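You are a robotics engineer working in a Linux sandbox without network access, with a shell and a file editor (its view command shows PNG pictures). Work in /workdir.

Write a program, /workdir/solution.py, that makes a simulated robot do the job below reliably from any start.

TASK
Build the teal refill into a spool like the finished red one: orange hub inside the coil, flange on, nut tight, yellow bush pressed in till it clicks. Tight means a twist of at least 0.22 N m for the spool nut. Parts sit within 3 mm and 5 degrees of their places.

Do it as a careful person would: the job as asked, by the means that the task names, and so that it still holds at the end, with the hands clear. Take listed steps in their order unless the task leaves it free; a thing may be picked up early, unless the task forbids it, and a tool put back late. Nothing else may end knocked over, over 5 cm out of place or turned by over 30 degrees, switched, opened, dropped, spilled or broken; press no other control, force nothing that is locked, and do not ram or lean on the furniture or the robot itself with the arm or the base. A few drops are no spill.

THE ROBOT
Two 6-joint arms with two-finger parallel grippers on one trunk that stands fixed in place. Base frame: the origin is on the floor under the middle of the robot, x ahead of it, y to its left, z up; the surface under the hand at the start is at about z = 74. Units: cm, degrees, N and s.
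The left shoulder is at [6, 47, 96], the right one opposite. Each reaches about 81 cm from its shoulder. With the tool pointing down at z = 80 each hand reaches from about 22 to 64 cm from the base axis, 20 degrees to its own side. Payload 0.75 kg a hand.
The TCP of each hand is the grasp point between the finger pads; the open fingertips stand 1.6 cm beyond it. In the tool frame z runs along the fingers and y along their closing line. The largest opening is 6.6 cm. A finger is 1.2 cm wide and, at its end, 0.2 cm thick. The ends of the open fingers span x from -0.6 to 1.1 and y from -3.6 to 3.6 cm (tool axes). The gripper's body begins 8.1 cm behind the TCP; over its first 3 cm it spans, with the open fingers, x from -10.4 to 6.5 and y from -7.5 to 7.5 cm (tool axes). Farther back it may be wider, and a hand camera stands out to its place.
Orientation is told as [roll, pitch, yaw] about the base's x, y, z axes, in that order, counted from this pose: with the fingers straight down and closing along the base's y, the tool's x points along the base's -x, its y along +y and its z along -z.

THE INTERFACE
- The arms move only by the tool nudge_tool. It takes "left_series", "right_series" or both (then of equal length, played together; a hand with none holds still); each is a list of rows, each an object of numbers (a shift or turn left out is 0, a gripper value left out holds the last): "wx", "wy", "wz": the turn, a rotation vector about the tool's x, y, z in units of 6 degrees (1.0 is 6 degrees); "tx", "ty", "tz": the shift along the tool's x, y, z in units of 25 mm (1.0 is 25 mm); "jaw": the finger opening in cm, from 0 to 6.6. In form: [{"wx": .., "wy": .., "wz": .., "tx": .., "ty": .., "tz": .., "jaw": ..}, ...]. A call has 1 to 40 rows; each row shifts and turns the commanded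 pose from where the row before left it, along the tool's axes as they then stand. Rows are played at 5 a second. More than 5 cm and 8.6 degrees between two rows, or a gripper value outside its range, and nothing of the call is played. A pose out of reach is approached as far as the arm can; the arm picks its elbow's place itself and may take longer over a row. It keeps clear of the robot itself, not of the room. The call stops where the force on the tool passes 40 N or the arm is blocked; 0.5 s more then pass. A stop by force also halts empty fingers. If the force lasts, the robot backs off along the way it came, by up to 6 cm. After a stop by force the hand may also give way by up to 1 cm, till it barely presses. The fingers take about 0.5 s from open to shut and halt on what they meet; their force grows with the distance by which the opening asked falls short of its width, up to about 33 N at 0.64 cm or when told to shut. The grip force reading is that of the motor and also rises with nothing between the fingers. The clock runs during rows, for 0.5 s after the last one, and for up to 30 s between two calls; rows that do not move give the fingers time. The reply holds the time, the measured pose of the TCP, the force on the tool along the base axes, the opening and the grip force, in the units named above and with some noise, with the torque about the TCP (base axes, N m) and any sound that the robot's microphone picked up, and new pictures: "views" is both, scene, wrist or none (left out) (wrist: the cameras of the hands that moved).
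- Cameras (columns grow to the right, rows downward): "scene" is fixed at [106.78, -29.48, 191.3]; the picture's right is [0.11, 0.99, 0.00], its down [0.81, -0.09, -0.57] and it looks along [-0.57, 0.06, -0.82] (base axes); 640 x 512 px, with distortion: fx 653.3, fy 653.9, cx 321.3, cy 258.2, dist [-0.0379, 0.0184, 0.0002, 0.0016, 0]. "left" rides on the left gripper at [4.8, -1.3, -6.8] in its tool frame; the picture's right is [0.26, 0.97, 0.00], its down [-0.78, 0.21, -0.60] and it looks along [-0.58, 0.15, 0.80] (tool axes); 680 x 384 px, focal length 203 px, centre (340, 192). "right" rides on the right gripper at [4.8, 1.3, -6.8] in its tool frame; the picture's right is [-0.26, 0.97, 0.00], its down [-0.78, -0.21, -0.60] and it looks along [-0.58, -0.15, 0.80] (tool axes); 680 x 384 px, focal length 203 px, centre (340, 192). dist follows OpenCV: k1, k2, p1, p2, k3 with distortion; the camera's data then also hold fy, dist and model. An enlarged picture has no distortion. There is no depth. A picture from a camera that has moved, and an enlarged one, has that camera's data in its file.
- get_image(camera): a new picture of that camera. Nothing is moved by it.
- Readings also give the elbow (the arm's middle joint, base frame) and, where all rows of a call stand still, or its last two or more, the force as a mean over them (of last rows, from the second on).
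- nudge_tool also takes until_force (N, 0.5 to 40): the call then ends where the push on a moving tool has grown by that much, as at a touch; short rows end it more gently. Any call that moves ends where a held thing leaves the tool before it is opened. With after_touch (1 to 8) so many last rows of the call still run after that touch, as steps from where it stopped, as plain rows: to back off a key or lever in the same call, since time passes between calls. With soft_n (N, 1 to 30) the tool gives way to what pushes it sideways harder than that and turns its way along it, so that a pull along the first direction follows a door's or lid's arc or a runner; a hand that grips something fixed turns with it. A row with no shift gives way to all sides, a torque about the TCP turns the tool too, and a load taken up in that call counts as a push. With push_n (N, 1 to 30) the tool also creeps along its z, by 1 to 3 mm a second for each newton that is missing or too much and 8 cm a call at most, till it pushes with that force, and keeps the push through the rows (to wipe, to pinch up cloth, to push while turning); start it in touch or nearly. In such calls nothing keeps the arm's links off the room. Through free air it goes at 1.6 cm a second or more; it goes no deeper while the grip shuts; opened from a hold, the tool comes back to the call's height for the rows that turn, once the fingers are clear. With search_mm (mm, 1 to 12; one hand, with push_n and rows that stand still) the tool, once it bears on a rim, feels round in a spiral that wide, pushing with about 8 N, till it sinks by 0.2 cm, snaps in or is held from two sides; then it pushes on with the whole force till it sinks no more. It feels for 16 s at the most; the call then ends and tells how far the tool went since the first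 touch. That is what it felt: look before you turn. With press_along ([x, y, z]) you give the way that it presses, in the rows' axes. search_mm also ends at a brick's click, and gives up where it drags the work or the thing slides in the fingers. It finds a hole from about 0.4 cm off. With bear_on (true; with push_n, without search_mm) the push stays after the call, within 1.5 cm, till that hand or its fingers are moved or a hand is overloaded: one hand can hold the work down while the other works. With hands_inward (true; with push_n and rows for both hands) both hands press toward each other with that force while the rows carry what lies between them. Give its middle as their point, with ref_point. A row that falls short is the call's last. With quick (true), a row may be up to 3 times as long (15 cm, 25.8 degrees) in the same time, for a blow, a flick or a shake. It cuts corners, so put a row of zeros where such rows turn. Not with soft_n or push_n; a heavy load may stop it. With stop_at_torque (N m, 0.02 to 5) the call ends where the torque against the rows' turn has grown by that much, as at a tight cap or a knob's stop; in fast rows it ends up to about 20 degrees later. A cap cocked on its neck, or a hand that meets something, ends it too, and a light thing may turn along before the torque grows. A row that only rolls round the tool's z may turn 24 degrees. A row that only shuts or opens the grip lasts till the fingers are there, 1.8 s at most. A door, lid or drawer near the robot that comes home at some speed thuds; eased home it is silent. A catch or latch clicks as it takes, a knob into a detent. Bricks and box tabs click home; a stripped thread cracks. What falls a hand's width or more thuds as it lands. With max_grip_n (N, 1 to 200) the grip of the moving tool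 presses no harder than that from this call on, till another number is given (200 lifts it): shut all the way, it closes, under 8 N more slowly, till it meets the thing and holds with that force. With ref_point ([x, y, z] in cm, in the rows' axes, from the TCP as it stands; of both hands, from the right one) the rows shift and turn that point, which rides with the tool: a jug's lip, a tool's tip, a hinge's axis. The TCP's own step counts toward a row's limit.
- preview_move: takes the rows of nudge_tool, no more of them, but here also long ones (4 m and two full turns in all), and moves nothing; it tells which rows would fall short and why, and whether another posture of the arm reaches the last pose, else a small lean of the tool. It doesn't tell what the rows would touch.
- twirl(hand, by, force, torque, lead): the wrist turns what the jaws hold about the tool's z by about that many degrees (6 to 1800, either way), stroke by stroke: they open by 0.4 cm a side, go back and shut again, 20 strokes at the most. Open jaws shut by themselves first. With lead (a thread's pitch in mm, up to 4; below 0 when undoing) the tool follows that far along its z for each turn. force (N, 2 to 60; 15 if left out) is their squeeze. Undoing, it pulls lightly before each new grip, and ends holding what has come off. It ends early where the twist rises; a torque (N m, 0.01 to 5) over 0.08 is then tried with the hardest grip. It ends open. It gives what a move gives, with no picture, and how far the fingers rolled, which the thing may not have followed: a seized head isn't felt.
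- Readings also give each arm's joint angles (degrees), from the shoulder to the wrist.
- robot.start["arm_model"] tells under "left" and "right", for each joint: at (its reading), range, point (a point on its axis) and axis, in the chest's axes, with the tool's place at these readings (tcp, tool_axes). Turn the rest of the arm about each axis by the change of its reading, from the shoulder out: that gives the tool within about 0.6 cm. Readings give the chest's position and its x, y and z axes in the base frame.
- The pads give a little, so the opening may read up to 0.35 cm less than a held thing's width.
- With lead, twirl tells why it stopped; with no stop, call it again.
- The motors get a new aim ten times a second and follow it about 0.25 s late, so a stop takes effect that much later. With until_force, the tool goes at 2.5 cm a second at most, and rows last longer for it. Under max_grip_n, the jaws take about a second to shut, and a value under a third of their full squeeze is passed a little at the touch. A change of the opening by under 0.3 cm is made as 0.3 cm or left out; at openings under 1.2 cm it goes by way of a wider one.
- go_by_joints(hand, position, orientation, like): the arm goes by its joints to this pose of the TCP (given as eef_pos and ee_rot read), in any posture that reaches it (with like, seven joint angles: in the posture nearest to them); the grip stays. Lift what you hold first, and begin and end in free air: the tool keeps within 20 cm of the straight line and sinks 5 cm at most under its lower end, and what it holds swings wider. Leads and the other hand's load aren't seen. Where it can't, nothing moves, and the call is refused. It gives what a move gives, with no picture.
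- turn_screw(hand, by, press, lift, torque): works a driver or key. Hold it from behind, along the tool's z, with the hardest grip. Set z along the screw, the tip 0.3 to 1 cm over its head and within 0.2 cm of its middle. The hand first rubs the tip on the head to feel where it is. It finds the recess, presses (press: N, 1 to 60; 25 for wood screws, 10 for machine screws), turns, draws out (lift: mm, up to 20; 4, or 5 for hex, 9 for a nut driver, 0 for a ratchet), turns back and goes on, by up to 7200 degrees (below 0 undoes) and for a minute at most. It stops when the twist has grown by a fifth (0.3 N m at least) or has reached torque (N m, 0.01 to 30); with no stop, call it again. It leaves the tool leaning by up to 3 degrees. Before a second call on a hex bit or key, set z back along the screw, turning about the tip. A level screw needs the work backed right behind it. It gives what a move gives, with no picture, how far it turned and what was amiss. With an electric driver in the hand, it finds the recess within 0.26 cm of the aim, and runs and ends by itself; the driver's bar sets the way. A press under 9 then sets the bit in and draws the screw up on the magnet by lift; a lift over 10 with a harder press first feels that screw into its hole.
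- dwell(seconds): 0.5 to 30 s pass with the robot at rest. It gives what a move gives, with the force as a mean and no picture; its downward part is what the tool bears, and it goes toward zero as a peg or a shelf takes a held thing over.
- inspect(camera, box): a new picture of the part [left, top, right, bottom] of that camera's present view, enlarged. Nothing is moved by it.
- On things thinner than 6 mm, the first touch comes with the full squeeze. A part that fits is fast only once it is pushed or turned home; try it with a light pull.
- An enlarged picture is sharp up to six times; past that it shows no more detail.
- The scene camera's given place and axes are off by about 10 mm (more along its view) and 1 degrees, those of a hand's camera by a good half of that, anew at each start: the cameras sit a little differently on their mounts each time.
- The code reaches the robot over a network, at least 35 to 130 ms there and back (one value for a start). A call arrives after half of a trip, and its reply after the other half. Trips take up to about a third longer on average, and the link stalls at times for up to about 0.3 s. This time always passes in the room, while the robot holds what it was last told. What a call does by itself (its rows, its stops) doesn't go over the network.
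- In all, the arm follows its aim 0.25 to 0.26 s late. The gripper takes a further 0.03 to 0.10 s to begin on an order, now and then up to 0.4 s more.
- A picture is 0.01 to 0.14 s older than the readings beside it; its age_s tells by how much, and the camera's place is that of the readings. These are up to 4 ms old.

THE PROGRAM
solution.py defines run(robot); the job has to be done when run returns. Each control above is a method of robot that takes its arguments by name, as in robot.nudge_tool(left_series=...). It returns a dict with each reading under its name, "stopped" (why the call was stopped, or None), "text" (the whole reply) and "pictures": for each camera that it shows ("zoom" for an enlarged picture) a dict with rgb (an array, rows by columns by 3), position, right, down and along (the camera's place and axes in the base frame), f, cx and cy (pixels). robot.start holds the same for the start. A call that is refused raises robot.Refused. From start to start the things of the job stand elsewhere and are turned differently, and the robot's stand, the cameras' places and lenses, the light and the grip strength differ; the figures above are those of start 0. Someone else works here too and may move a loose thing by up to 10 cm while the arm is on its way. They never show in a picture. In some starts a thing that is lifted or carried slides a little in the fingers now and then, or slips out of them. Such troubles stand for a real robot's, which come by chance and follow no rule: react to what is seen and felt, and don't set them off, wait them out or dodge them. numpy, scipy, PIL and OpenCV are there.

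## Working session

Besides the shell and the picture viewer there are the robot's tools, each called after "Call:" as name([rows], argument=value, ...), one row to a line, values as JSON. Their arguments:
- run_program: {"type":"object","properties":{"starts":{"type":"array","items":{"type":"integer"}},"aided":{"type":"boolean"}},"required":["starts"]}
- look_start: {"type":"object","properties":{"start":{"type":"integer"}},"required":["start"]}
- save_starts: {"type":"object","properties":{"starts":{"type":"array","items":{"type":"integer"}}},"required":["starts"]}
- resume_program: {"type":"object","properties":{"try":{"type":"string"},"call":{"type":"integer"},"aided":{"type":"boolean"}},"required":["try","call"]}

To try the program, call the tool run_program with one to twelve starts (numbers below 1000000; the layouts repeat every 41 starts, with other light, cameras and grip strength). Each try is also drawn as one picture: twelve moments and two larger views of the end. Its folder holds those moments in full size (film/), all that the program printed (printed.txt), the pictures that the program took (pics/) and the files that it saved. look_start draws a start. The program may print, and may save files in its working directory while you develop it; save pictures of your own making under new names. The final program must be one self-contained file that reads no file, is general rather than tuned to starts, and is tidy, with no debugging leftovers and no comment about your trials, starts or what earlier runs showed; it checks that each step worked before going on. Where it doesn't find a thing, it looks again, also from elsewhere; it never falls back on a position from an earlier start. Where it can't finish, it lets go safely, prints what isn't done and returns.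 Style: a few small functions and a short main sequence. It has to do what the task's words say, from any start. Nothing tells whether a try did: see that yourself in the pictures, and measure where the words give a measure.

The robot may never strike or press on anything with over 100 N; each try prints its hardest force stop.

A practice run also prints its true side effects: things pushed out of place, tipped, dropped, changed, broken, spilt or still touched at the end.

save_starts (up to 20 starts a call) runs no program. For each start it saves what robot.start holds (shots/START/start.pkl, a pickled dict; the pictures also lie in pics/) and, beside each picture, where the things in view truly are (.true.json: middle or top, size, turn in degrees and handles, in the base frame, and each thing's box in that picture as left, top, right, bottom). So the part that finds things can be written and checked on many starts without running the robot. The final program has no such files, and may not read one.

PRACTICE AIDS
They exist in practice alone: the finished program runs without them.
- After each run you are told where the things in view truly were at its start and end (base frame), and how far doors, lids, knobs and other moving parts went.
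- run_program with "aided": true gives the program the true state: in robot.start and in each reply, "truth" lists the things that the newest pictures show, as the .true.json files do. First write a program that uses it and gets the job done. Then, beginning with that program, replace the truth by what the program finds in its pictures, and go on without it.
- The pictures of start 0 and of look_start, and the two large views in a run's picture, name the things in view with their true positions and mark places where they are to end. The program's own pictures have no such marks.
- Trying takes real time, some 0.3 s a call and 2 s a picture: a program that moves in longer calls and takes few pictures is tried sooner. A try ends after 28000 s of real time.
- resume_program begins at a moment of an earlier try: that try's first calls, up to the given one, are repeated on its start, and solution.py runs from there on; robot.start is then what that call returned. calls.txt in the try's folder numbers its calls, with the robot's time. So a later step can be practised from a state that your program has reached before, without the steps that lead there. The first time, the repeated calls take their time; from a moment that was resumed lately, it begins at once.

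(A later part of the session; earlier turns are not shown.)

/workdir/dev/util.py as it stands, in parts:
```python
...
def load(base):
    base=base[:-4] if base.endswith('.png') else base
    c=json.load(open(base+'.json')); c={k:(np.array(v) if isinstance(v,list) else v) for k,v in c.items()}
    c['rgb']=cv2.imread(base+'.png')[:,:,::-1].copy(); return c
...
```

```bash
cd /workdir && cat src/d_world.py src/e_survey.py
```

```text
# ---------------------------------------------------------------- where everything is

SIDES = ("left", "right")
HAND_BODY = np.array([[x, y, -8.1] for x in np.linspace(-10.4, 6.5, 9) for y in np.linspace(-7.5, 7.5, 8)]
                     + [[x, y, -6.5] for x in (4, 6.5) for y in (-2, 0, 2)])


def stances(tilts):
    """The ways in which a part may lie with its axis at these tilts."""
    return [Rotation.from_euler("yz", [tilt, yaw], degrees=True).as_matrix() for tilt in tilts
            for yaw in range(0, 360, 12 if tilt > 45 else 45) if tilt % 180 or not yaw]


STANCES = {name: stances((0, 60, 75, 90, 105, 120, 180) if name in ("hub", "bush") else (0, 14, 28)) for name in SHAPES}


def edge_points(name, pose, eye):
    return apply(pose, SHAPES[name].outline(apply(inv(pose), eye))[0])


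def hand_points(gap):
    """Points all over the fingers and the front of the gripper's body, in the tool's frame."""
    return np.vstack([Fingers(gap).corners(sign, length) for sign in (-1, 1) for length in (2, 3.5, 5, 6.5)] + [HAND_BODY])


class World:
    """A Kalman filter over the arms' joint offsets, the cameras' mounts and the parts' poses.

    Each thing rides on a parent: a hand, the spool half or (None) the table.
    """

    def __init__(self, robot):
        self.robot = robot
        self.arms = {side: Arm(robot, side) for side in SIDES}
        names = [*SIDES, *(camera + " camera" for camera in (*SIDES, "scene")), *SHAPES]
        self.block = {name: slice(6 * k, 6 * k + 6) for k, name in enumerate(names)}
        self.covariance = np.zeros((6 * len(names),) * 2)
        self.parent, self.local, self.mounted = {}, {}, []
        self.mount = {side: inv(arm.pose) @ Picture.pose_of(robot.start["pictures"][side]) for side, arm in self.arms.items()}
        self.put("scene camera", None, Picture.pose_of(robot.start["pictures"]["scene"]), (1, 1, 1.5), (1, 1, 1))

    def set_doubt(self, name, sigma):
        self.covariance[self.block[name]] = self.covariance[:, self.block[name]] = 0
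        self.loosen(name, sigma)

    def loosen(self, name, sigma):
        self.covariance[self.block[name], self.block[name]] += np.diag(np.square(sigma))

    def unsettle(self, name, point, shift, tilt):
        """The thing may have shifted on its parent, and tilted about a point (in its own frame)."""
        lever = np.eye(6)
        lever[:3, 3:] = np.cross(np.eye(3), point)
        self.covariance[self.block[name], self.block[name]] += (
            lever @ np.diag(np.r_[[shift] * 3, np.radians([tilt, tilt, 0])] ** 2) @ lever.T)

    def may_have_slid(self, name, shift):
        self.loosen(name, [shift, shift, 0, 0, 0, 0])

    def put(self, name, parent, local, shift, degrees):
        """Sets a thing's pose on its parent anew, with how far it may be off."""
        self.parent[name], self.local[name] = parent, local
        self.set_doubt(name, np.r_[shift, np.radians(degrees)])

    def hand_over(self, name, parent, shift, tilt):
        """From now on the thing rides on another parent."""
        self.put(name, parent, inv(self.pose(parent)) @ self.pose(name), [shift] * 3, (tilt, tilt, 0))

    def pose(self, name, error=None):
        if name is None:
            return np.eye(4)
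        own = np.zeros(6) if error is None else error[self.block[name]]
        if name in SIDES:
            arm = self.arms[name]
            return arm.forward(arm.joints + arm.offsets + own)[0]
        return self.pose(self.parent[name], error) @ self.local[name] @ make_pose(own[:3], turn(own[3:]))

    def parts(self):
        return [name for name in SHAPES if name in self.local]

    def chain(self, name):
        return [] if name is None else [name] + self.chain(self.parent.get(name))

    def sensitivity(self, viewer, name):
        """How the thing's pose, as seen from the viewer, changes with each unknown."""
        here, pose = self.pose(viewer), self.pose(name)
        slopes = np.zeros((6, len(self.covariance)))
        for link in set(self.chain(viewer) + self.chain(name)):
            for k in range(self.block[link].start, self.block[link].stop):
                error = 1e-5 * (np.arange(len(self.covariance)) == k)
                seen = here @ inv(self.pose(viewer, error)) @ self.pose(name, error)
                slopes[:, k] = np.r_[seen[:3, 3] - pose[:3, 3], swing(pose[:3, 2], seen[:3, 2])] / 1e-5
        return slopes

    def doubt(self, viewer, name):
        """The covariance of the thing's pose as seen from the viewer."""
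        for side, arm in self.arms.items():
            self.loosen(side, np.radians([0.04, 0.08, 0.08, 0.15, 0.15, 0.15]) * np.sqrt(arm.travelled))
            arm.travelled = 0.0
        slopes = self.sensitivity(viewer, name)
        return slopes @ self.covariance @ slopes.T

    def update(self, camera, name, fit):
        """Takes in a sighting, unless it is at odds with all that is known."""
        viewer, pose = camera + " camera", self.pose(name)
        sight = fit.pose[:3, 3] - self.pose(viewer)[:3, 3]
        noise = fit.covariance + np.diag(np.r_[[0.015] * 3, np.radians([0.15] * 3)] ** 2)
        noise[:3, :3] += np.outer(sight, sight) * 0.003 ** 2
        miss = np.r_[fit.pose[:3, 3] - pose[:3, 3], swing(pose[:3, 2], fit.pose[:3, 2])]
        spread = self.doubt(viewer, name) + noise
        if miss @ np.linalg.solve(spread, miss) > 60:
            return False
        gain = self.covariance @ self.sensitivity(viewer, name).T @ inv(spread)
        self.covariance -= gain @ spread @ gain.T
        error = gain @ miss
        for side, arm in self.arms.items():
            arm.offsets = arm.offsets + error[self.block[side]]
        for thing in self.local:
            own = error[self.block[thing]]
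            self.local[thing] = self.local[thing] @ make_pose(own[:3], turn(own[3:]))
        if name == "nut":
            lobe = self.pose(name)[:3, :3].T @ fit.pose[:3, 0]
            self.local[name] = self.local[name] @ make_pose(rotation=turn(np.arctan2(lobe[1], lobe[0]) * UP))
        return True

    def picture(self, camera, around=None, margin=0.0):
        """A new picture, enlarged round the given points if there are any; None if they are out of view."""
        if around is None:
            data = self.robot.get_image(camera=camera)["pictures"][camera]
        else:
            box = self.box(camera, around, margin)
            if box is None:
                return None
            data = self.robot.inspect(camera=camera, box=box)["pictures"]["zoom"]
        if camera in SIDES:
            arm = self.arms[camera]
            arm.joints = arm.inverse(Picture.pose_of(data) @ inv(self.mount[camera]), arm.joints)
        return Picture(data, self.pose(camera + " camera"))

    def box(self, camera, points, margin):
        whole = Picture(self.robot.start["pictures"][camera], self.pose(camera + " camera"))
        pixels = whole.project(points)
        pixels = pixels[whole.shows(pixels, 0)]
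        if len(pixels) < 10:
            return None
        pad = margin * whole.f / norm(points.mean(0) - whole.eye) + 3
        share = np.clip(((np.ptp(pixels, axis=0) + 2 * pad) / whole.size).max(), 1 / 7, 1)
        half = share * whole.size / 2
        middle = np.clip((pixels.min(0) + pixels.max(0)) / 2, half, whole.size - half)
        return np.round(np.r_[middle - half, middle + half]).astype(int).tolist()

    def close_up(self, camera, name, pose, margin):
        """An enlarged picture of a part at that pose, with the fingers masked; None if it is out of view."""
        picture = self.picture(camera, edge_points(name, pose, self.pose(camera + " camera")[:3, 3]), margin)
        for arm in self.arms.values() if picture else ():
            if norm(arm.pose[:3, 3] - pose[:3, 3]) < 60 and angle(arm.pose[:3, 3] - picture.eye, picture.pose[:3, 2]) < 40:
                for sign in (-1, 1):
                    picture.cover(apply(arm.pose, Fingers(arm.gap).corners(sign, 6.5)))
        return picture

    def others(self, name):
        return [(SHAPES[other], self.pose(other)) for other in self.parts() if other != name]

    def look(self, camera, name, reach=None, share=0.0, bore=0.0):
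        """Looks for a part where it is expected and takes in what is seen. Tells whether it was there."""
        doubt = self.doubt(camera + " camera", name)
        sight = unit((self.pose(name) - self.pose(camera + " camera"))[:3, 3])
        along = sight @ doubt[:3, :3] @ sight
        depth = 2 * reach if reach else 0.2 + 2.5 * np.sqrt(along)
        reach = reach or 0.25 + 2.5 * np.sqrt(max(np.trace(doubt[:3, :3]) - along, 0))
        picture = self.close_up(camera, name, self.pose(name), reach)
        if picture is None:
            return False
        tilt = 1 + 2 * np.degrees(np.sqrt(np.trace(doubt[3:, 3:])))
        fit = locate(picture, SHAPES[name], self.pose(name), reach, depth, tilt, self.others(name))
        return fit.good and fit.share >= share and fit.bore >= bore and self.update(camera, name, fit)

    def survey(self, camera):
        picture = self.picture(camera)
        for arm in self.arms.values():
            if arm.side != camera:
                picture.cover(apply(arm.pose, np.vstack([hand_points(arm.gap), HAND_BODY - 14 * UP])))
        return Survey(picture)

    def find(self, name, camera, survey):
        """Tries the places that have the part's colour, till an enlarged picture shows it standing there.
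        A part that sits on the spool half is found together with it."""
        loose = "half" if name in self.mounted else name
        level = TABLE_Z + MARKS[name][0] + (self.local[name][2, 3] if loose != name else 0)
        on_tray, before = SHAPES[loose].radius < 3, self.local.get(loose)
        for place in survey.places(name, level):
            pixel = survey.picture.project(np.r_[place, level])
            place = Picture(self.robot.start["pictures"][camera], self.pose(camera + " camera")).on_level(pixel, level)
            self.put(loose, None, make_pose([*place[:2], TABLE_Z + 0.3 * on_tray]),
                     (8, 8, 0.1 + 0.2 * on_tray), (0.2, 0.2, 0))
            if self.look(camera, name, 1.8, 0.62, 0.45 * (loose == name)):
                return True
        if before is None:
            del self.local[loose]
        else:
            self.put(loose, None, before, (1, 1, 0.1), (0.2, 0.2, 0))
        return False

    def find_fallen(self, name, camera, survey):
        """Like find, for a part that may lie any way up, or on top of the others."""
        shape, level, eye = SHAPES[name], TABLE_Z + MARKS[name][0], survey.picture.eye
        for place in survey.places(name, level, 3):
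            point = np.r_[place, level]
            while any(other.hides(apply(inv(pose), [point - UP]), apply(inv(pose), eye))[0] for other, pose in self.others(name)):
                point += unit(eye - point)
            poses = [make_pose(point, rotation) @ make_pose(-0.7 * shape.height * UP) for rotation in STANCES[name]]
            picture = self.close_up(camera, name, poses[0], 2.5)
            fits = [locate(picture, shape, pose, 2.2, 6, 20, self.others(name)) for pose in poses if picture]
            fit = max(fits, key=lambda fit: fit.share * fit.count, default=Fit(None))
            if fit.count > 70 and fit.share > 0.68 and picture.shows(picture.project(edge_points(name, fit.pose, eye))).mean() > 0.8:
                self.put(name, None, fit.pose, (8, 8, 8), (30, 30, 0))
                return self.update(camera, name, fit)
        return False

    def calibrate(self, side):
        """Starts an arm's calibration anew: its camera is found on its mount from how it sees the fingers,
        and tied to the scene camera by parts that both see while nothing moves."""
        arm, fingers = self.arms[side], Fingers(self.arms[side].gap)
        arm.offsets, arm.travelled = np.zeros(6), 0.0
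        self.set_doubt(side, np.radians([0.6, 1.3, 1.3, 1.5, 2.5, 2.5]))
        self.put(side + " camera", side, self.mount[side], (0.5, 0.5, 0.8), (0.6, 0.6, 0.6))
        picture = self.picture(side, apply(arm.pose, fingers.outline(None)[0]), 1.2)
        fit = locate(picture, fingers, arm.pose, 1.6, 2.0, 1.0)
        if fit.share > 0.6:
            self.update(side, side, fit)
        large = [name for name in self.parts() if SHAPES[name].radius > 2.5]
        for name in sorted(large, key=lambda name: norm((self.pose(name) - arm.pose)[:3, 3]))[:3]:
            if self.look("scene", name, share=0.62):
                self.look(side, name, share=0.62)


# ---------------------------------------------------------------- finding things by their colours

CELL = 0.25
GRID = np.stack(np.meshgrid(np.arange(14, 92, CELL), np.arange(-86, 50, CELL), indexing="ij"), -1)

# How a part stands out: its height above the table, a measure of its colour, its inner and outer radius.
MARKS = {
    "half": (0.4, lambda r, g, b: np.minimum(r, b), 5.7, 7.0),
    "flange": (0.4, lambda r, g, b: np.minimum(r, b), 5.7, 7.0),
    "coil": (3.6, lambda r, g, b: np.minimum(g, b) - r, 3.0, 6.2),
    "hub": (3.2, lambda r, g, b: np.maximum(np.minimum(r - g, g - b), 0), 0, 2.6),
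    "nut": (1.6, lambda r, g, b: -np.maximum(r, b), 1.1, 2.2),
    "bush": (2.3, lambda r, g, b: np.maximum(g - b - np.abs(r - g), 0), 0, 1.25),
}


class Survey:
    """A whole picture seen from above: where the table is bare, and where the finished spool stands."""

    def __init__(self, picture):
        self.picture = picture
        tone, shown = self.from_above(0)
        bright, tint = tone.mean(2), tone - tone.mean(2, keepdims=True)
        grey = shown & (norm(tint, axis=2) < 20) & (bright > 110)
        self.bare = (shown & (norm(tint - np.median(tint[grey], axis=0), axis=2) < 10)
                     & (bright > 0.65 * np.median(bright[grey])))
        _, labels = cv2.connectedComponents(cv2.erode(self.bare.astype(np.uint8), np.ones((9, 9))))
        hull = cv2.convexHull(np.argwhere(labels == 1 + np.bincount(labels.ravel())[1:].argmax())[:, ::-1])
        self.table = cv2.dilate(cv2.fillConvexPoly(np.zeros(bright.shape, np.uint8), hull, 1), np.ones((9, 9))) > 0
        self.bare &= self.table
        tone = self.from_above(4.4)[0]
        red = np.clip(tone[..., 0] - tone[..., 1] - 2 * np.abs(tone[..., 1] - tone[..., 2]), 0, 40)
        score = np.minimum(ring_mean(red, 3.8, 5.4), ring_mean(tone.min(2) - np.median(bright[grey]), 5.7, 7))
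        score *= self.table
        self.finished = GRID.reshape(-1, 2)[score.argmax()] if score.max() > 4 else None

    def from_above(self, height):
        pixels = self.picture.project(np.dstack([GRID, np.full(GRID.shape[:2], TABLE_Z + height)])).astype(np.float32)
        return (cv2.remap(self.picture.tone, pixels[..., 0], pixels[..., 1], cv2.INTER_LINEAR,
                          borderMode=cv2.BORDER_REPLICATE), self.picture.shows(pixels, 0))

    def places(self, name, level, count=5):
        """The likeliest places of a part whose mark is at that level, the best first."""
        height, (_, colour, inner, outer) = level - TABLE_Z, MARKS[name]
        tone, shown = self.from_above(height)
        shade = colour(*cv2.split(tone))
        around = [ring_mean(shade, outer + 0.4, outer + 1.4, sector) for sector in range(6)]
        score = (ring_mean(shade, inner, outer) - np.sort(around, axis=0)[3:5].mean(0)) * (0.4 + 0.6 * self.table) * shown
        if self.finished is not None:
            eye = self.picture.eye
            for top in (2, 4.4, 8):
                seen = eye[:2] + (self.finished - eye[:2]) * (eye[2] - level) / (eye[2] - TABLE_Z - top)
                score[norm(GRID - seen, axis=2) < 6] = 0
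        places = []
        for _ in range(count):
            places.append(GRID.reshape(-1, 2)[score.argmax()])
            score[norm(GRID - places[-1], axis=2) < max(outer, 2.5)] = 0
        return places


def ring_mean(image, inner, outer, sector=None):
    """The mean over a ring, or over a sixth of it, round each cell."""
    y, x = np.mgrid[-40:41, -40:41] * CELL
    ring = (np.hypot(x, y) >= inner) & (np.hypot(x, y) <= outer)
    if sector is not None:
        ring &= np.floor(np.arctan2(y, x) / np.pi * 3) % 6 == sector
    return cv2.filter2D(image.astype(np.float32), -1, (ring / ring.sum()).astype(np.float32))
```

```bash
cd /workdir && cat src/b_vision.py; cat dev/debug.py; cat dev/drop.py; cat dev/lg.sh; cat dev/ed.py
```

```text
# ---------------------------------------------------------------- shapes

class Shape:
    """A turned part: the rings (r, z) that show as edges, the mouth of its bore first; the tubes
    (r in, r out, z0, z1) it is made of; its upright walls (r, z0, z1); the levels of its lobed outline;
    and the rims (r, z) that show only against what lies behind them."""

    def __init__(self, rings, tubes, walls=(), lobes=(), rims=()):
        self.rings, self.tubes, self.walls, self.lobes, self.rims = rings, tubes, walls, lobes, rims
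        self.radius = NUT_LOBE if lobes else max(r for r, _ in rings)
        self.height = rings[0][1]
        self.spin = 30 if lobes else 1

    def hides(self, points, eye, slack=0.04):
        """Which points (in the part's frame) the part hides from the eye."""
        hidden, ray = np.zeros(len(points), bool), eye - points
        rise = np.where(np.abs(ray[:, 2]) < 1e-6, 1e-6, ray[:, 2])
        nearest = -(points[:, :2] * ray[:, :2]).sum(1) / ((ray[:, :2] ** 2).sum(1) + 1e-9)
        for inner, outer, low, high in self.tubes:
            ends = np.sort(np.clip((np.array([[low + slack], [high - slack]]) - points[:, 2]) / rise, 0, 1), axis=0)
            at = np.vstack([ends, np.clip(nearest, *ends)])
            radii = norm(points[:, :2] + at[..., None] * ray[:, :2], axis=2)
            hidden |= (ends[1] > ends[0]) & (radii[2] < outer - slack) & (radii[:2].max(0) > inner + slack)
        return hidden

    def outline(self, eye):
        """Points and tangents of the edges that the eye sees, in the part's frame, and which are of the bore."""
        points, tangents = [], []
        for r, z in [*self.rings, *self.rims]:
            a = np.linspace(0, 2 * np.pi, int(40 + 14 * r), endpoint=False)
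            if (r, z) in self.rims:
                a = a[eye[0] * np.cos(a) + eye[1] * np.sin(a) < r]
            points.append(np.c_[r * np.cos(a), r * np.sin(a), np.full(len(a), z)])
            tangents.append(np.c_[-np.sin(a), np.cos(a), 0 * a])
        for r, low, high in self.walls:
            if np.hypot(*eye[:2]) > 1.1 * r:
                for sign in (-1, 1):
                    a = np.arctan2(eye[1], eye[0]) + sign * np.arccos(r / np.hypot(*eye[:2]))
                    z = np.linspace(low, high, int(5 + 3 * (high - low)))[1:-1]
                    points.append(np.c_[np.full((len(z), 2), [r * np.cos(a), r * np.sin(a)]), z])
                    tangents.append(np.tile(UP, (len(z), 1)))
        for z in self.lobes:
            a = np.arange(17) * np.pi / 8
            corners = np.c_[np.cos(a), np.sin(a), 0 * a] * np.resize([NUT_LOBE, NUT_VALLEY], 17)[:, None] + z * UP
            for share in (0.2, 0.35, 0.5, 0.65, 0.8):
                points.append(corners[:-1] + share * np.diff(corners, axis=0))
                tangents.append(unit(np.diff(corners, axis=0)))
        bore = np.arange(sum(map(len, points))) < len(points[0])
        points, tangents = np.vstack(points), np.vstack(tangents)
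        seen = ~self.hides(points, eye)
        return points[seen], tangents[seen], bore[seen]


class Fingers:
    """The two fingers at an opening, in the tool's frame."""

    radius, spin, lobes = 3.5, 1, ()

    def __init__(self, gap):
        self.gap = gap

    def corners(self, sign, length):
        """The finger's corners at its tip and so far behind it: inner near, inner far, outer near, outer far."""
        tip = np.array([[0.82, 0, 1.6], [-0.15, 0, 1.6], [0.82, 0.28, 1.6], [-0.15, 0.28, 1.6]])
        taper = np.array([[0.2, 0.092, -1], [-0.353, 0.092, -1], [0.197, 0.418, -1], [-0.353, 0.418, -1]])
        return (np.vstack([tip, tip + length * taper]) + [0, self.gap / 2, 0]) * [1, sign, 1]

    def outline(self, eye):
        share = np.linspace(0.1, 0.9, 18)[:, None]
        lines = [self.corners(sign, 2.0)[pair] for sign in (-1, 1) for pair in ([0, 1], [1, 5], [2, 6])]
        points = np.vstack([a + share * (b - a) for a, b in lines])
        return points, np.repeat([unit(b - a) for a, b in lines], len(share), axis=0), points[:, 2] > 1.59


NUT_LOBE, NUT_VALLEY = 2.3, 1.96
SHAPES = {
    "half": Shape([(0.735, 7.6), (7, 0.4), (2.65, 0.4)],
                  [(0, 7, 0, 0.4), (0, 2.6, 0.3, 0.85), (0.735, 1.1, 0.7, 7.5)], [(1.1, 1.0, 7.2)]),
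    "coil": Shape([(2.7, 3.62), (2.95, 3.62), (2.7, -0.02), (6.19, 0.05)], [(2.7, 6.15, 0, 3.6)], [(6.2, 0, 3.6)], rims=[(6.18, 3.55)]),
    "hub": Shape([(1.15, 4.6), (2.62, 3), (2.62, 0), (1.7, 3), (1.7, 4.6), (1.15, 0)],
                 [(1.15, 2.62, 0, 3), (1.15, 1.7, 2.9, 4.6)], [(2.62, 0, 3), (1.7, 3, 4.6)]),
    "flange": Shape([(1.75, 1.73), (7, 0.4), (2.5, 0.4), (2.5, 1.73)], [(1.75, 7, 0, 0.4), (1.75, 2.5, 0.3, 1.73)]),
    "nut": Shape([(1.125, 1.4), (1.125, 0)], [(1.125, 2.1, 0, 1.4)], lobes=(1.4, 0)),
    "bush": Shape([(0.4, 2), (1.25, 2), (1.25, 1), (0.7, 1), (0.6, 0), (0.4, 0)],
                  [(0.4, 1.25, 1, 2), (0.4, 0.6, 0, 1.1)], [(1.25, 1, 2), (0.7, 0.2, 1)]),
}


# ---------------------------------------------------------------- pictures

def without_windings(tone):
    """Paints the coil in one colour, so that its windings are not taken for edges."""
    red, green, blue = cv2.split(cv2.GaussianBlur(tone, (0, 0), 0.7))
    teal = np.clip(((np.minimum(green, blue) - red) / green - 0.06) / 0.09, 0, 1)[..., None]
    return tone + teal * (np.float32([110, 190, 185]) - tone)


class Picture:
    """A picture with its camera. The pose's axes are the picture's right, its down and the line of sight."""

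    def __init__(self, data, pose=None):
        self.pose = self.pose_of(data) if pose is None else pose
        self.rgb = np.asarray(data["rgb"])
        self.size = np.array(self.rgb.shape[1::-1])
        self.f, self.centre = data["f"], np.array([data["cx"], data["cy"]], float) - 0.5
        self.k1, self.k2 = data.get("dist", (0, 0))[:2]
        self.tone = cv2.GaussianBlur(without_windings(16 * np.sqrt(self.rgb.astype(np.float32) + 8)), (0, 0), 0.9)
        self.covered = np.zeros(self.rgb.shape[:2], np.uint8)

    @staticmethod
    def pose_of(data):
        return make_pose(data["position"],
                         Rotation.from_matrix(np.c_[data["right"], data["down"], data["along"]]).as_matrix())

    @property
    def eye(self):
        return self.pose[:3, 3]

    def project(self, points):
        local = (points - self.eye) @ self.pose[:3, :3]
        flat = local[..., :2] / np.maximum(local[..., 2:], 0.05)
        r2 = np.minimum((flat ** 2).sum(-1, keepdims=True), 1)
        return self.centre + self.f * flat * (1 + self.k1 * r2 + self.k2 * r2 ** 2)

    def on_level(self, pixels, z):
        """Where the rays through these pixels meet the level z."""
        flat = (np.asarray(pixels, float) - self.centre) / self.f
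        r2 = (flat ** 2).sum(-1, keepdims=True)
        flat = flat / (1 + self.k1 * r2 + self.k2 * r2 ** 2)
        rays = np.concatenate([flat, np.ones_like(r2)], -1) @ self.pose[:3, :3].T
        return self.eye + rays * (z - self.eye[2]) / np.minimum(rays[..., 2:], -1e-3)

    def shows(self, pixels, margin=3):
        inside = ((pixels > margin) & (pixels < self.size - 1 - margin)).all(-1)
        at = np.clip(pixels, 0, self.size - 1).astype(int)
        return inside & (self.covered[at[..., 1], at[..., 0]] == 0)

    def cover(self, corners):
        """Marks the hull of these points as not to be looked at."""
        hull = cv2.convexHull(np.clip(self.project(corners), -9000, 9000).astype(np.int32))
        cv2.fillConvexPoly(self.covered, hull, 1)

    def edges(self, pixels, normals, width):
        """Offset and strength of the best edge within width pixels along each normal."""
        steps = np.arange(-width - 1, width + 1.01, 0.5)
        across = normals[:, ::-1] * [-1, 1]
        profile = 0
        for side in (-1.5, 0, 1.5):
            at = ((pixels + side * across)[:, None] + steps[:, None] * normals[:, None]).astype(np.float32)
            profile = profile + cv2.remap(self.tone, at[..., 0], at[..., 1], cv2.INTER_LINEAR,
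                                          borderMode=cv2.BORDER_REPLICATE) / 3
        slope = norm(profile[:, 2:] - profile[:, :-2], axis=2)
        before, here, after = slope[:, :-2], slope[:, 1:-1], slope[:, 2:]
        merit = ((here >= before) & (here > after)) * np.sqrt(here) * np.exp(-(steps[2:-2] / width) ** 2)
        pick = np.arange(len(pixels)), merit.argmax(1)
        fine = 0.25 * (before - after)[pick] / np.minimum((before - 2 * here + after)[pick], -1e-6)
        return steps[2:-2][pick[1]] + np.clip(fine, -0.25, 0.25), here[pick] * (merit[pick] > 0)

    def edge_maps(self, shrink):
        """For eight directions, how much each place of the shrunken picture looks like an edge across it."""
        small = cv2.resize(self.tone, None, fx=1 / shrink, fy=1 / shrink, interpolation=cv2.INTER_AREA)
        gx, gy = cv2.Sobel(small, cv2.CV_32F, 1, 0) / 8, cv2.Sobel(small, cv2.CV_32F, 0, 1) / 8
        slopes = [norm(gx * np.cos(a) + gy * np.sin(a), axis=2) for a in np.arange(8) * np.pi / 8]
        maps = []
        for k in range(8):
            clear = np.maximum(slopes[k] - 2 * slopes[(k + 4) % 8], 0).astype(np.float32)
            maps.append(np.pad(cv2.GaussianBlur(clear / (clear + 6), (0, 0), 0.9), 1))
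        return np.array(maps)


class Fit:
    """A pose fitted to a picture: the share and number of its edge points that were found, the share of
    those at the bore, and the pose's covariance."""

    def __init__(self, pose, share=0.0, count=0, bore=0.0, covariance=None):
        self.pose, self.share, self.count, self.bore, self.covariance = pose, share, count, bore, covariance
        self.good, self.merit = share > 0.42 and count > 35, share * count * (1 + bore)


def visible_outline(picture, shape, pose, blockers, width=0):
    """The edge points that the picture shows: in the part's frame, as pixels, their normals, which are the bore's.
    Of two edges that run within width pixels of each other, the later one is left out."""
    points, tangents, bore = shape.outline(apply(inv(pose), picture.eye))
    world = apply(pose, points)
    pixels = picture.project(world)
    keep = picture.shows(pixels)
    for other, other_pose in blockers:
        keep &= ~other.hides(apply(inv(other_pose), world), apply(inv(other_pose), picture.eye), -0.03)
    along = unit(picture.project(apply(pose, points + 0.01 * tangents)) - pixels)
    normals, spacing = along[:, ::-1] * [1, -1], 0.17 * picture.f / norm(pose[:3, 3] - picture.eye)
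    apart = pixels[:, None] - pixels
    twins = (np.abs((apart * normals[:, None]).sum(2)) < width) & (np.abs((apart * along[:, None]).sum(2)) < spacing)
    twins &= (cdist(points, points) > 0.4) & keep
    keep &= ~np.tril(twins).any(1)
    return points[keep], pixels[keep], normals[keep], bore[keep]


def refine(picture, shape, pose, sigma, blockers, widths):
    """Fits the shape's edges to the picture's. sigma: how far the pose may be off (cm, degrees of tilt)."""
    expected = pose
    axes = np.kron(np.eye(2), pose[:3, :3])
    stiffness = axes / np.r_[[sigma[0]] * 3, np.radians([sigma[1], sigma[1], shape.spin])] ** 2 @ axes.T
    for width in widths:
        points, pixels, normals, bore = visible_outline(picture, shape, pose, blockers, width + 1)
        if len(points) < 12:
            return Fit(pose)
        offset, strength = picture.edges(pixels, normals, width)
        targets, trust = pixels + offset[:, None] * normals, strength ** 2 / (strength ** 2 + 16)
        for _ in range(4):
            world = apply(pose, points)
            now = picture.project(world)
            miss = ((targets - now) * normals).sum(1)
            slope = np.stack([((picture.project(world + e) - now) * normals).sum(1) for e in 1e-3 * np.eye(3)], 1) * 1e3
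            jacobian = np.c_[slope, np.cross(world - pose[:3, 3], slope)]
            weight = trust / (1 + (miss / (0.4 * width)) ** 2) ** 2
            normal = jacobian.T @ (weight[:, None] * jacobian) + stiffness
            step = np.linalg.solve(normal, jacobian.T @ (weight * miss) + stiffness @ difference(expected, pose))
            pose = make_pose(pose[:3, 3] + step[:3], turn(step[3:]) @ pose[:3, :3])
    found = (np.abs(miss) < 0.8) & (strength > 2.5)
    return Fit(pose, found.mean(), int(found.sum()), found[bore].sum() / max(bore.sum(), 8), inv(normal))


def candidates(picture, shape, pose, reach, depth, blockers, count=4):
    """The poses within reach (across the view) and depth (along it) whose edges match the picture best."""
    sight = pose[:3, 3] - picture.eye
    distance = norm(sight)
    zoom = picture.f / max(sight @ picture.pose[:3, 2], 1.0)
    shrink = max(1.0, reach * zoom / 22, min(shape.radius / 45, reach / 4) * zoom)
    maps, step = picture.edge_maps(shrink), 1.4 * shrink / zoom
    grid = np.arange(-np.ceil(reach / step), np.ceil(reach / step) + 1) * step
    first = unit(np.cross(sight, picture.pose[:3, 1]))
    across = (grid[:, None, None] * first + grid[:, None] * np.cross(unit(sight), first)).reshape(-1, 3)
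    levels = int(np.ceil(depth * shape.radius / distance / step))
    scored = []
    for spin in np.radians([0, 11.25, 22.5, 33.75] if shape.lobes else [0]):
        spun = pose @ make_pose(rotation=turn(spin * UP))
        points, _, normals, _ = visible_outline(picture, shape, spun, blockers)
        if len(points) < 12:
            continue
        thin = slice(None, None, 1 + len(points) // 160)
        bins = np.round(np.arctan2(normals[thin, 1], normals[thin, 0]) / np.pi * 8).astype(int) % 8
        for farther in np.linspace(-depth, depth, 2 * levels + 1):
            shifts = across + farther * unit(sight)
            pixels = picture.project(apply(spun, points[thin]) + shifts[:, None])
            at = np.clip((pixels + 0.5) / shrink + 1, 0, np.array(maps.shape[:0:-1]) - 1).astype(int)
            score = maps[bins, at[..., 1], at[..., 0]].mean(1)
            scored += [(score[k], make_pose(shifts[k]) @ spun) for k in np.argsort(-score)[:12]]
    best = []
    for _, candidate in sorted(scored, key=lambda entry: -entry[0]):
        if len(best) < count and all(norm(candidate[:3, 3] - other[:3, 3]) > 2 * step for other in best):
            best.append(candidate)
    return best, shrink


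def locate(picture, shape, pose, reach, depth, tilt, blockers=()):
    """Finds the shape near an expected pose."""
    starts, shrink = candidates(picture, shape, pose, reach, depth, blockers)
    widths = [w for w in shrink * np.array([4, 3, 2, 1.2]) if w > 3] + [3, 2, 1.5]
    fits = [refine(picture, shape, start, (max(reach, depth), tilt), blockers, widths) for start in [pose] + starts]
    return max(fits, key=lambda fit: fit.merit)


# ---- development hooks
np.set_printoptions(suppress=True, precision=2, linewidth=200)
import pickle
LOG = []; NPIC = [0]; NCALL = [0]; W = [None]
def note(*a):
    open("log.txt", "a").write("[%d] " % NCALL[0] + " ".join(str(x) for x in a) + "\n")
class Spy:
    def __init__(s, r): s.r = r; s.start = r.start; s.Refused = r.Refused; s.truth = {}; s.take(r.start)
    def take(s, o):
        for t in o.get("truth") or []: s.truth[t["name"].split()[-1]] = t
    def __getattr__(s, n):
        f = getattr(s.r, n)
        def g(**k):
            o = f(**k); NCALL[0] += n != "preview_move"; s.take(o)
            if n not in ("inspect", "get_image", "preview_move"):
                side = k.get("hand") or ("left" if "left_series" in k else "right")
                extra = [l for l in o["text"].split("\n") if not l.startswith(("clock", "left_", "right_", "chest", "left joints", "right joints", "stopped"))]
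                extra = [e for e in extra if e.strip() and not e.startswith("stops so")]
                opts = {a: b for a, b in k.items() if "series" not in a and a != "press_along"}
                open("calls.log", "a").write("[%d] t%.1f %s %s n%d %s p%s r%s F%s T%s gap %s gf %s\n" % (NCALL[0], o["clock"], n[:5], side[0], len(k.get(side + "_series", [])), opts or "", o[side+"_eef_pos"], o[side+"_ee_rot"], o[side+"_ft_force"], o[side+"_ft_torque"], o[side+"_finger_gap"], o[side+"_finger_force"]))
                pickle.dump((NCALL[0], n, side, k, {a: b for a, b in o.items() if a not in ("pictures", "truth")}), open("moves.pkl", "ab"))
                if extra or o["stopped"]: note("  !!", n, opts, (o["stopped"] or "")[:110], [e[:150] for e in extra])
            return o
        return g
def tl(P): return np.degrees(swing(UP, P[:3, 2]))[:2]
def tru(name):
    t = W[0].robot.truth.get(name)
    return "" if not t else "TRUE %s foot %s tilt %s yaw %s" % (t["centre"], t["foot_top_z"][0], t["tilt"], t["yaw"])
_locate = locate
def locate(picture, shape, pose, reach, depth, tilt, blockers=()):
    fit = _locate(picture, shape, pose, reach, depth, tilt, blockers)
    if tilt == 20 and fit.share < 0.62 and pose[2, 2] < 0.9999: return fit
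    name = ([k for k, v in SHAPES.items() if v is shape] or ["other"])[0]
    im = picture.rgb[:, :, ::-1].copy(); im[picture.covered > 0] = im[picture.covered > 0] // 2 + np.uint8([40, 0, 0])
    for P, col in ((pose, (0, 0, 255)), (fit.pose, (0, 255, 0))):
        for u, v in visible_outline(picture, shape, P, blockers)[1]: cv2.circle(im, (int(u*16), int(v*16)), 14, col, -1, cv2.LINE_AA, 4)
    cv2.putText(im, "%s %.2f %d b%.2f" % (name, fit.share, fit.count, fit.bore), (5, 45), 0, 0.9, (255, 0, 255), 2)
    NPIC[0] += 1; cv2.imwrite("fit%03d.jpg" % NPIC[0], im)
    note("   fit%03d %s %s sh%.2f n%d b%.2f reach%.1f d%s tilt%s" % (NPIC[0], "scene" if picture.size[1] > 400 else "wrist", name, fit.share, fit.count, fit.bore, reach, fit.pose[:3, 3] - pose[:3, 3], tl(fit.pose)))
    return fit
_update = World.update
def update(self, camera, name, fit):
    W[0] = self; ok = _update(self, camera, name, fit)
    if not ok: note("      REJECTED", camera, name)
    elif name in SHAPES and TRUTH_LOG: note("      ->", name, apply(self.pose(name), [0, 0, SHAPES[name].height / 2]), tl(self.pose(name)), tru(name))
    return ok
World.update = update
TRUTH_LOG = False
_settle = Arm.settle
def settle(self, goal, point, *a, **k):
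    n = NCALL[0]; e0 = difference(goal @ make_pose(point), self.pose @ make_pose(point)); _settle(self, goal, point, *a, **k)
    e = difference(goal @ make_pose(point), self.pose @ make_pose(point))
    note("   settle %d: %s -> %s %s" % (NCALL[0] - n, e0[:3], e[:3], np.degrees(e[3:]).round(1)))
Arm.settle = settle

def trel(name):
    T = W[0].robot.truth
    if name not in T or "half" not in T: return ""
    d = np.array(T[name]["centre"]) - T["half"]["centre"] + [0, 0, 3.8 - SHAPES[name].height / 2]
    return "%s tilt %s yaw %s; half %s yaw %s" % (d, T[name]["tilt"], T[name]["yaw"], T["half"]["centre"][:2], T["half"]["yaw"])
def rel(w, name, tag=""):
    P = inv(w.pose("half")) @ w.pose(name); note("  REL", tag, name, P[:3, 3], tl(P), "| T", trel(name))
def traced(fn, show):
    def g(*a, **k):
        note(fn.__name__.upper(), *[x if not isinstance(x, Arm) else x.side for x in a if not isinstance(x, World)])
        try: return fn(*a, **k)
        except Trouble as t: note("TROUBLE in", fn.__name__, t); raise
        finally:
            if show and "half" in W[0].local: rel(W[0], show if show != 1 else [x for x in a if isinstance(x, str)][0], fn.__name__)
    return g
for _n, _s in dict(pick=0, move_to_spot=0, search=0, carry_to_spool=1, lower=1, regrip_nut="nut", recover=0, stand_up=0, put_on=0, tighten=0, press_in=0, draw_half_near=0, set_down=0, got_down=1).items(): globals()[_n] = traced(globals()[_n], _s)
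STEPS = [(globals()[f.__name__], a, b) for f, a, b in STEPS]
_roll_to = Arm.roll_to
def roll_to(self, *a, **k):
    r = _roll_to(self, *a, **k)
    if k: note("   roll", k, "q6 %.1f twist %.2f z %.2f" % (self.roll, self.twist, self.pose[2, 3]), self.reply["right_ft_force"])
    return r
Arm.roll_to = roll_to
_confirm = confirm
def confirm(world, arm, name, height):
    _put = world.put
    def put(*a): rel(world, name, "confirm"); _put(*a)
    world.put = put
    try: _confirm(world, arm, name, height)
    except Trouble as t: rel(world, name, "confirm FAILED " + str(t)); raise
    finally: del world.put
_init = World.__init__
def init(self, robot): W[0] = self; _init(self, Spy(robot))
World.__init__ = init

# ---- practice only: lets each part fall once on its way to the spool
DROP = {"hub", "bush"}
_carry = carry_to_spool
def carry_to_spool(world, arm, name):
    if name in DROP:
        DROP.discard(name)
        rng = np.random.default_rng(int(abs(world.robot.start["left_eef_pos"][0]) * 100) + len(DROP))
        off = rng.choice([1.0, 0.6, 0.25]) * max(SHAPES[name].radius + 2.7, arm.gap + 2.5)
        above = over_spool(world, 9.6)
        aside = holding_at(world, arm, name, above)[:3, :2] @ [2 * min(off / 5, 1), (1 if world.local[name][1, 3] > 1 else -1) * off]
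        bring(world, arm, name, above + aside * [1, 1, 0])
        note("DROP", name, "off %.1f" % off)
        arm.play([{"jaw": 6.6}, {}, {}, {}, {}], max_grip_n=200)
        if name == "coil": arm.move(raised(arm.pose, 3))
        arm.jaw(0)
        check_hold(world, arm, name)
    return _carry(world, arm, name)
_search = search
def search(world, name):
    _search(world, name); P = world.pose(name)
    note("   FOUND", name, apply(P, [0, 0, SHAPES[name].height / 2]), "tilt %.0f" % angle(P[:3, 2], UP), tru(name))
_mts = move_to_spot
def move_to_spot(world, arm, name, *a):
    _mts(world, arm, name, *a); P = world.pose(name)
    note("   LAID", name, apply(P, [0, 0, SHAPES[name].height / 2]), "tilt %.0f" % angle(P[:3, 2], UP), tru(name))
#!/bin/bash
# lg.sh run_dir : troubles and key lines
for d in "$@"; do echo "== $d"; grep -E "TROUBLE|!!|FAILED|REJECTED|RECOVER|STAND_UP|DROP|FOUND|LAID|SEARCH" $d/log.txt | awk '{k=$1; if ($2=="TROUBLE" && k==p) next; p=($2=="TROUBLE")?k:""; print}' | cut -c1-170 | head -${N:-14}; echo "  twists: $(grep -o "twist [-0-9.]*\|REGRIP" $d/log.txt | sed 's/twist //; s/REGRIP/|/' | tr '\n' ' ')"; done
def sub(path, a, b):
    s = open(path).read(); assert s.count(a) == 1, (path, a, s.count(a)); open(path, 'w').write(s.replace(a, b))
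def between(path, a, b, new):
    s = open(path).read(); i = s.index(a); j = s.index(b, i + 1) if b else len(s); open(path, 'w').write(s[:i] + new + s[j:])
```

```bash
cd /workdir && cat dev/t_lag5.py dev/t_tw.py dev/t_tw2.py dev/t_yaw.py; nproc; free -g | head -2
```

```text
import sys; sys.path.insert(0,'/workdir/dev')
from util import *
g=lib('abc'); globals().update(g)
data=[]
for d in sorted(sum([glob.glob('/workdir/runs/%s_*'%k) for k in sys.argv[1:]],[])):
    class R: start=pickle.load(open(glob.glob('/workdir/shots/%d/start.pkl'%(int(d.split('start')[-1])%41))[0],'rb'))
    f=open(d+'/moves.pkl','rb'); ms=[]
    while True:
        try: ms.append(pickle.load(f))
        except EOFError: break
    arm=Arm(R,'right'); cmd=None; seg=0
    for n,nm,side,k,o in ms:
        if side!='right': continue
        q0=arm.joints.copy(); arm.read(o); rows=k.get('right_series',[])
        if cmd is None or o['stopped'] or 'push_n' in k: cmd=arm.forward(arm.joints)[0]; seg+=1; continue
        for r in rows: cmd=cmd@make_pose([2.5*r.get(a,0) for a in ('tx','ty','tz')],turn(np.radians([6*r.get(a,0) for a in ('wx','wy','wz')])))
        qc=arm.inverse(cmd,arm.joints); P=arm.pose
        data.append((d,seg,n,len(rows),np.degrees(arm.joints-q0),np.degrees(qc-arm.joints),norm((P[:3,3]-arm.shoulder)[:2]),P[2,3],arm.gap,o['right_ft_force']))
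pickle.dump(data,open('/tmp/lag.pkl','wb'))
for x in data:
    if x[0].endswith('026_start3') and 456<=x[2]<=477: print(x[2],x[3],'moved',x[4][[0,1,2,4]],'lead',x[5][[0,1,2,4]],'R%.0f z%.1f'%x[6:8],x[9])
import sys,glob,pickle,numpy as np,re
from scipy.spatial.transform import Rotation
for d in sorted(sum([glob.glob('/workdir/runs/%s_*'%k) for k in sys.argv[1:]],[])):
    try: f=open(d+'/moves.pkl','rb')
    except OSError: continue
    ms=[]
    while True:
        try: ms.append(pickle.load(f))
        except EOFError: break
    out=[];prev=None;cur=None
    for n,nm,side,k,o in ms:
        if side!='right': continue
        rows=k.get('right_series',[])
        if k.get('push_n',0)>=5 and any('wz' in r and abs(r['wz'])>0.1 for r in rows):
            z=o['right_eef_pos'][2]; tw=o['right_ft_torque'][2]
            if cur is None: cur=dict(z0=prev['right_eef_pos'][2],tw=[],big=0,st=''); out.append(cur)
            cur['z']=z; cur['tw'].append(tw); cur['big']|=len(rows)>6; cur['R']=np.hypot(o['right_eef_pos'][0]-6,o['right_eef_pos'][1]+47); cur['gf']=o['right_finger_force']
            if o['stopped']: cur['st']+='!'
        else: cur=None
        prev=o
    if out: print(d.split('/')[-1][:12].ljust(12),'R%.0f gf%.0f'%(out[0]['R'],out[0]['gf']),' '.join('%s%.2f(%s)%s'%('' if c['big'] and len(c['tw'])==1 else 'H%d:'%len(c['tw']),c['z']-c['z0'],'%.2f'%max(c['tw']),c['st']) for c in out))
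import sys,glob,pickle,numpy as np
for d in sorted(sum([glob.glob('/workdir/runs/%s_*'%k) for k in sys.argv[1:]],[])):
    try: f=open(d+'/moves.pkl','rb')
    except OSError: continue
    ms=[]
    while True:
        try: ms.append(pickle.load(f))
        except EOFError: break
    out=[];prev=None;z0=None
    for n,nm,side,k,o in ms:
        if side!='right': continue
        rows=k.get('right_series',[])
        if k.get('push_n',0)>=14 and any('wz' in r and abs(r['wz'])>0.1 for r in rows):
            if z0 is None: z0=prev['right_eef_pos'][2]; out.append('|')
            out.append('%2.0f/%2.0f'%(100*(z0-o['right_eef_pos'][2]),100*o['right_ft_torque'][2]))
        else: z0=None
        prev=o
    if out: print(d.split('/')[-1][:12].ljust(12),' '.join(out)[:150])
import sys,glob,re,numpy as np
for d in sorted(sum([glob.glob('/workdir/runs/%s_*'%k) for k in sys.argv[1:]],[])):
    try: L=open(d+'/log.txt').read().split('\n')
    except OSError: continue
    v=[]
    for l in L:
        m=re.search(r'REL (confirm|regrip_nut) nut .*\| T \[(.*?)\] tilt (\d+) yaw ([-\d.]+); half .* yaw ([-\d.]+)',l)
        if m: v.append((m.group(1)[0],float(m.group(2).split()[2]),float(m.group(4))-float(m.group(5)),float(m.group(5))))
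    if len(v)>3:
        v=v[[i for i,x in enumerate(v) if x[0]=='r'][0]:]
        st=[(a[2]-b[2]+15)%360-15 for a,b in zip(v,v[1:])]; hs=[(a[3]-b[3]+15)%360-15 for a,b in zip(v,v[1:])]
        print(d.split('/')[-1].ljust(12),'z0 %.1f'%v[0][1],'nut',[int(s) for s in st],'total',int(sum(st)),'spool',[int(s) for s in hs])
2
               total        used        free      shared  buff/cache   available
Mem:               3           0           3           0           0           3
```

```bash
cd /workdir && python3 dev/t_lag5.py 021 022 023 026 2>&1 | tail -24; cat > dev/t_lag6.py <<'E'
import pickle,numpy as np
np.set_printoptions(suppress=True,precision=2,linewidth=200)
D=pickle.load(open('/tmp/lag.pkl','rb'))
# deadband: lead after an up move minus lead after a down move, within the same segment, by reach
for j,name in ((0,'base'),(1,'shoulder'),(2,'elbow'),(4,'wpitch')):
    rows=[]
    for a,b in zip(D,D[1:]):
        if a[0]!=b[0] or a[1]!=b[1]: continue
        if a[4][j]*b[4][j]<0 and min(abs(a[4][j]),abs(b[4][j]))>0.3 and abs(a[6]-b[6])<4:
            s=np.sign(b[4][j]); rows.append((b[6],s*(b[5][j]-a[5][j]),int(a[0].split('start')[-1]),abs(b[4][j]),abs(a[4][j])))
    rows=np.array(rows); print(name,len(rows))
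    for lo,hi in (20,36),(36,42),(42,48),(48,54),(54,70):
        m=(rows[:,0]>=lo)&(rows[:,0]<hi)
        if m.sum(): print('  R',lo,hi,m.sum(),np.percentile(rows[m,1],[10,25,50,75,90]))
    if j in (1,2):
        for s in sorted(set(rows[:,2])):
            m=rows[:,2]==s; print('    start',int(s),m.sum(),'R',np.median(rows[m,0]).round(0),np.percentile(rows[m,1],[10,50,90]))
E
python3 dev/t_lag6.py
```

```text
457 4 moved [-0.24  4.94  1.63 -5.25] lead [-0.12 -0.04  0.08 -0.12] R35 z82.4 [2.8, 0.0, 5.6]
459 3 moved [-0.01 -0.63  0.43 -0.24] lead [-0.01 -1.07 -0.18  0.11] R34 z82.6 [12.8, 1.8, -5.5]
460 3 moved [-0.   -1.    0.08 -0.11] lead [ 0.14 -1.33 -0.25  0.21] R35 z83.2 [7.6, 0.5, -6.8]
461 5 moved [ 0.07  4.01  1.38 -5.84] lead [ 0.21  0.34 -0.37  0.13] R35 z80.3 [2.1, -0.7, 7.1]
463 3 moved [ 0.05  0.18  0.01 -0.5 ] lead [ 0.34  0.16 -0.38  0.02] R35 z80.2 [0.0, -0.5, 5.3]
464 3 moved [ 0.03  0.19 -0.5   0.8 ] lead [ 0.42 -0.02 -1.22  0.62] R35 z80.2 [-9.6, -2.5, -0.2]
465 3 moved [ 0.35  0.01 -0.1   0.35] lead [ 0.07 -0.03 -1.11  0.27] R35 z80.2 [-9.3, -1.7, -0.6]
466 5 moved [-0.03 -4.43 -1.03  5.06] lead [ 0.11 -1.11 -1.14  0.46] R35 z83.3 [-0.2, 0.1, -8.5]
468 4 moved [-0.   -2.88 -1.1   4.02] lead [ 0.12 -0.94 -1.18  0.3 ] R35 z85.5 [-1.0, -0.6, -9.2]
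470 13 moved [-24.31   2.9   -8.58   6.36] lead [ 0.    0.06 -1.18  0.54] R38 z87.3 [-11.8, 2.9, -0.7]
471 8 moved [0.3  0.04 0.12 0.25] lead [ 0.26 -0.88 -0.23  0.13] R38 z87.2 [7.3, -1.7, -0.6]
472 3 moved [-0.01  3.89  0.53 -2.62] lead [ 0.43  0.05 -0.09 -0.1 ] R37 z84.4 [2.1, -0.6, 4.3]
474 6 moved [  0.32  11.14   0.98 -10.33] lead [ 0.2   0.05 -0.05 -0.23] R37 z76.5 [1.5, 0.4, 4.9]
476 3 moved [-0.03  1.88 -1.23  0.72] lead [-0.1   1.15 -0.99 -0.54] R37 z75.7 [-17.7, 4.3, 21.9]
base 101
  R 20 36 14 [-0.15 -0.01  0.15  0.25  0.39]
  R 36 42 1 [0.04 0.04 0.04 0.04 0.04]
  R 42 48 37 [0.1  0.17 0.25 0.34 0.4 ]
  R 48 54 36 [0.03 0.13 0.17 0.27 0.34]
  R 54 70 13 [-0.06  0.09  0.16  0.23  0.3 ]
shoulder 226
  R 20 36 19 [0.51 0.88 1.21 1.29 1.44]
  R 36 42 20 [0.94 1.15 1.22 1.48 1.64]
  R 42 48 61 [0.71 1.24 1.4  1.56 1.66]
  R 48 54 94 [0.5  1.31 1.63 1.78 1.95]
  R 54 70 32 [0.92 1.63 1.91 1.99 2.09]
    start 0 5 R 48.0 [0.37 1.57 1.87]
    start 1 27 R 48.0 [1.03 1.57 1.83]
    start 2 11 R 50.0 [0.51 1.72 2.07]
    start 3 26 R 37.0 [1.   1.29 1.76]
    start 4 13 R 50.0 [1.13 1.51 1.94]
    start 7 9 R 52.0 [1.62 1.9  2.04]
    start 8 10 R 43.0 [0.62 1.5  1.85]
    start 9 8 R 45.0 [0.74 1.63 1.99]
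    start 10 10 R 54.0 [0.09 1.68 1.87]
    start 11 9 R 43.0 [1.11 1.43 1.57]
    start 12 7 R 44.0 [0.64 1.6  1.86]
    start 13 10 R 44.0 [0.81 1.36 1.94]
    start 14 2 R 57.0 [1.78 1.91 2.04]
    start 15 7 R 53.0 [-0.11  1.26  1.93]
    start 16 11 R 44.0 [1.26 1.4  1.61]
    start 17 11 R 54.0 [1.2  1.53 1.65]
    start 18 30 R 48.0 [0.82 1.43 2.  ]
    start 19 10 R 49.0 [0.57 1.4  1.67]
    start 55 10 R 38.0 [0.42 1.03 1.9 ]
elbow 473
  R 20 36 23 [0.44 0.55 0.87 1.05 1.32]
  R 36 42 21 [0.38 0.52 0.77 0.94 1.03]
  R 42 48 132 [0.14 0.41 0.65 0.94 1.06]
  R 48 54 194 [-0.05  0.24  0.6   0.99  1.24]
  R 54 70 103 [-0.05  0.2   0.57  1.    1.31]
    start 0 13 R 49.0 [0.04 0.56 0.99]
    start 1 47 R 48.0 [-0.11  0.56  1.22]
    start 2 36 R 50.0 [-0.02  0.48  1.09]
    start 3 42 R 37.0 [0.34 0.78 1.23]
    start 4 25 R 51.0 [0.14 1.01 1.46]
    start 7 21 R 54.0 [-0.18  0.58  1.23]
    start 8 19 R 43.0 [0.1  0.85 1.01]
    start 9 12 R 46.0 [0.34 0.65 1.35]
    start 10 19 R 54.0 [-0.01  0.64  1.27]
    start 11 27 R 43.0 [0.2  0.64 1.  ]
    start 12 24 R 44.0 [0.39 0.83 1.23]
    start 13 24 R 44.0 [0.11 0.68 1.1 ]
    start 14 1 R 57.0 [1.16 1.16 1.16]
    start 15 28 R 53.0 [-0.16  0.32  0.98]
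    start 16 26 R 44.0 [0.04 0.62 1.08]
    start 17 27 R 54.0 [-0.17  0.26  1.29]
    start 18 56 R 49.0 [0.22 0.65 1.2 ]
    start 19 12 R 50.0 [0.15 0.67 1.56]
    start 55 14 R 52.0 [0.34 0.81 1.34]
wpitch 486
  R 20 36 24 [-0.23  0.08  0.41  0.57  0.69]
  R 36 42 23 [-0.12  0.17  0.44  0.76  1.12]
  R 42 48 134 [-0.14  0.06  0.21  0.52  0.71]
  R 48 54 186 [-0.26 -0.02  0.28  0.57  0.78]
  R 54 70 119 [-0.38 -0.09  0.19  0.43  0.81]
```

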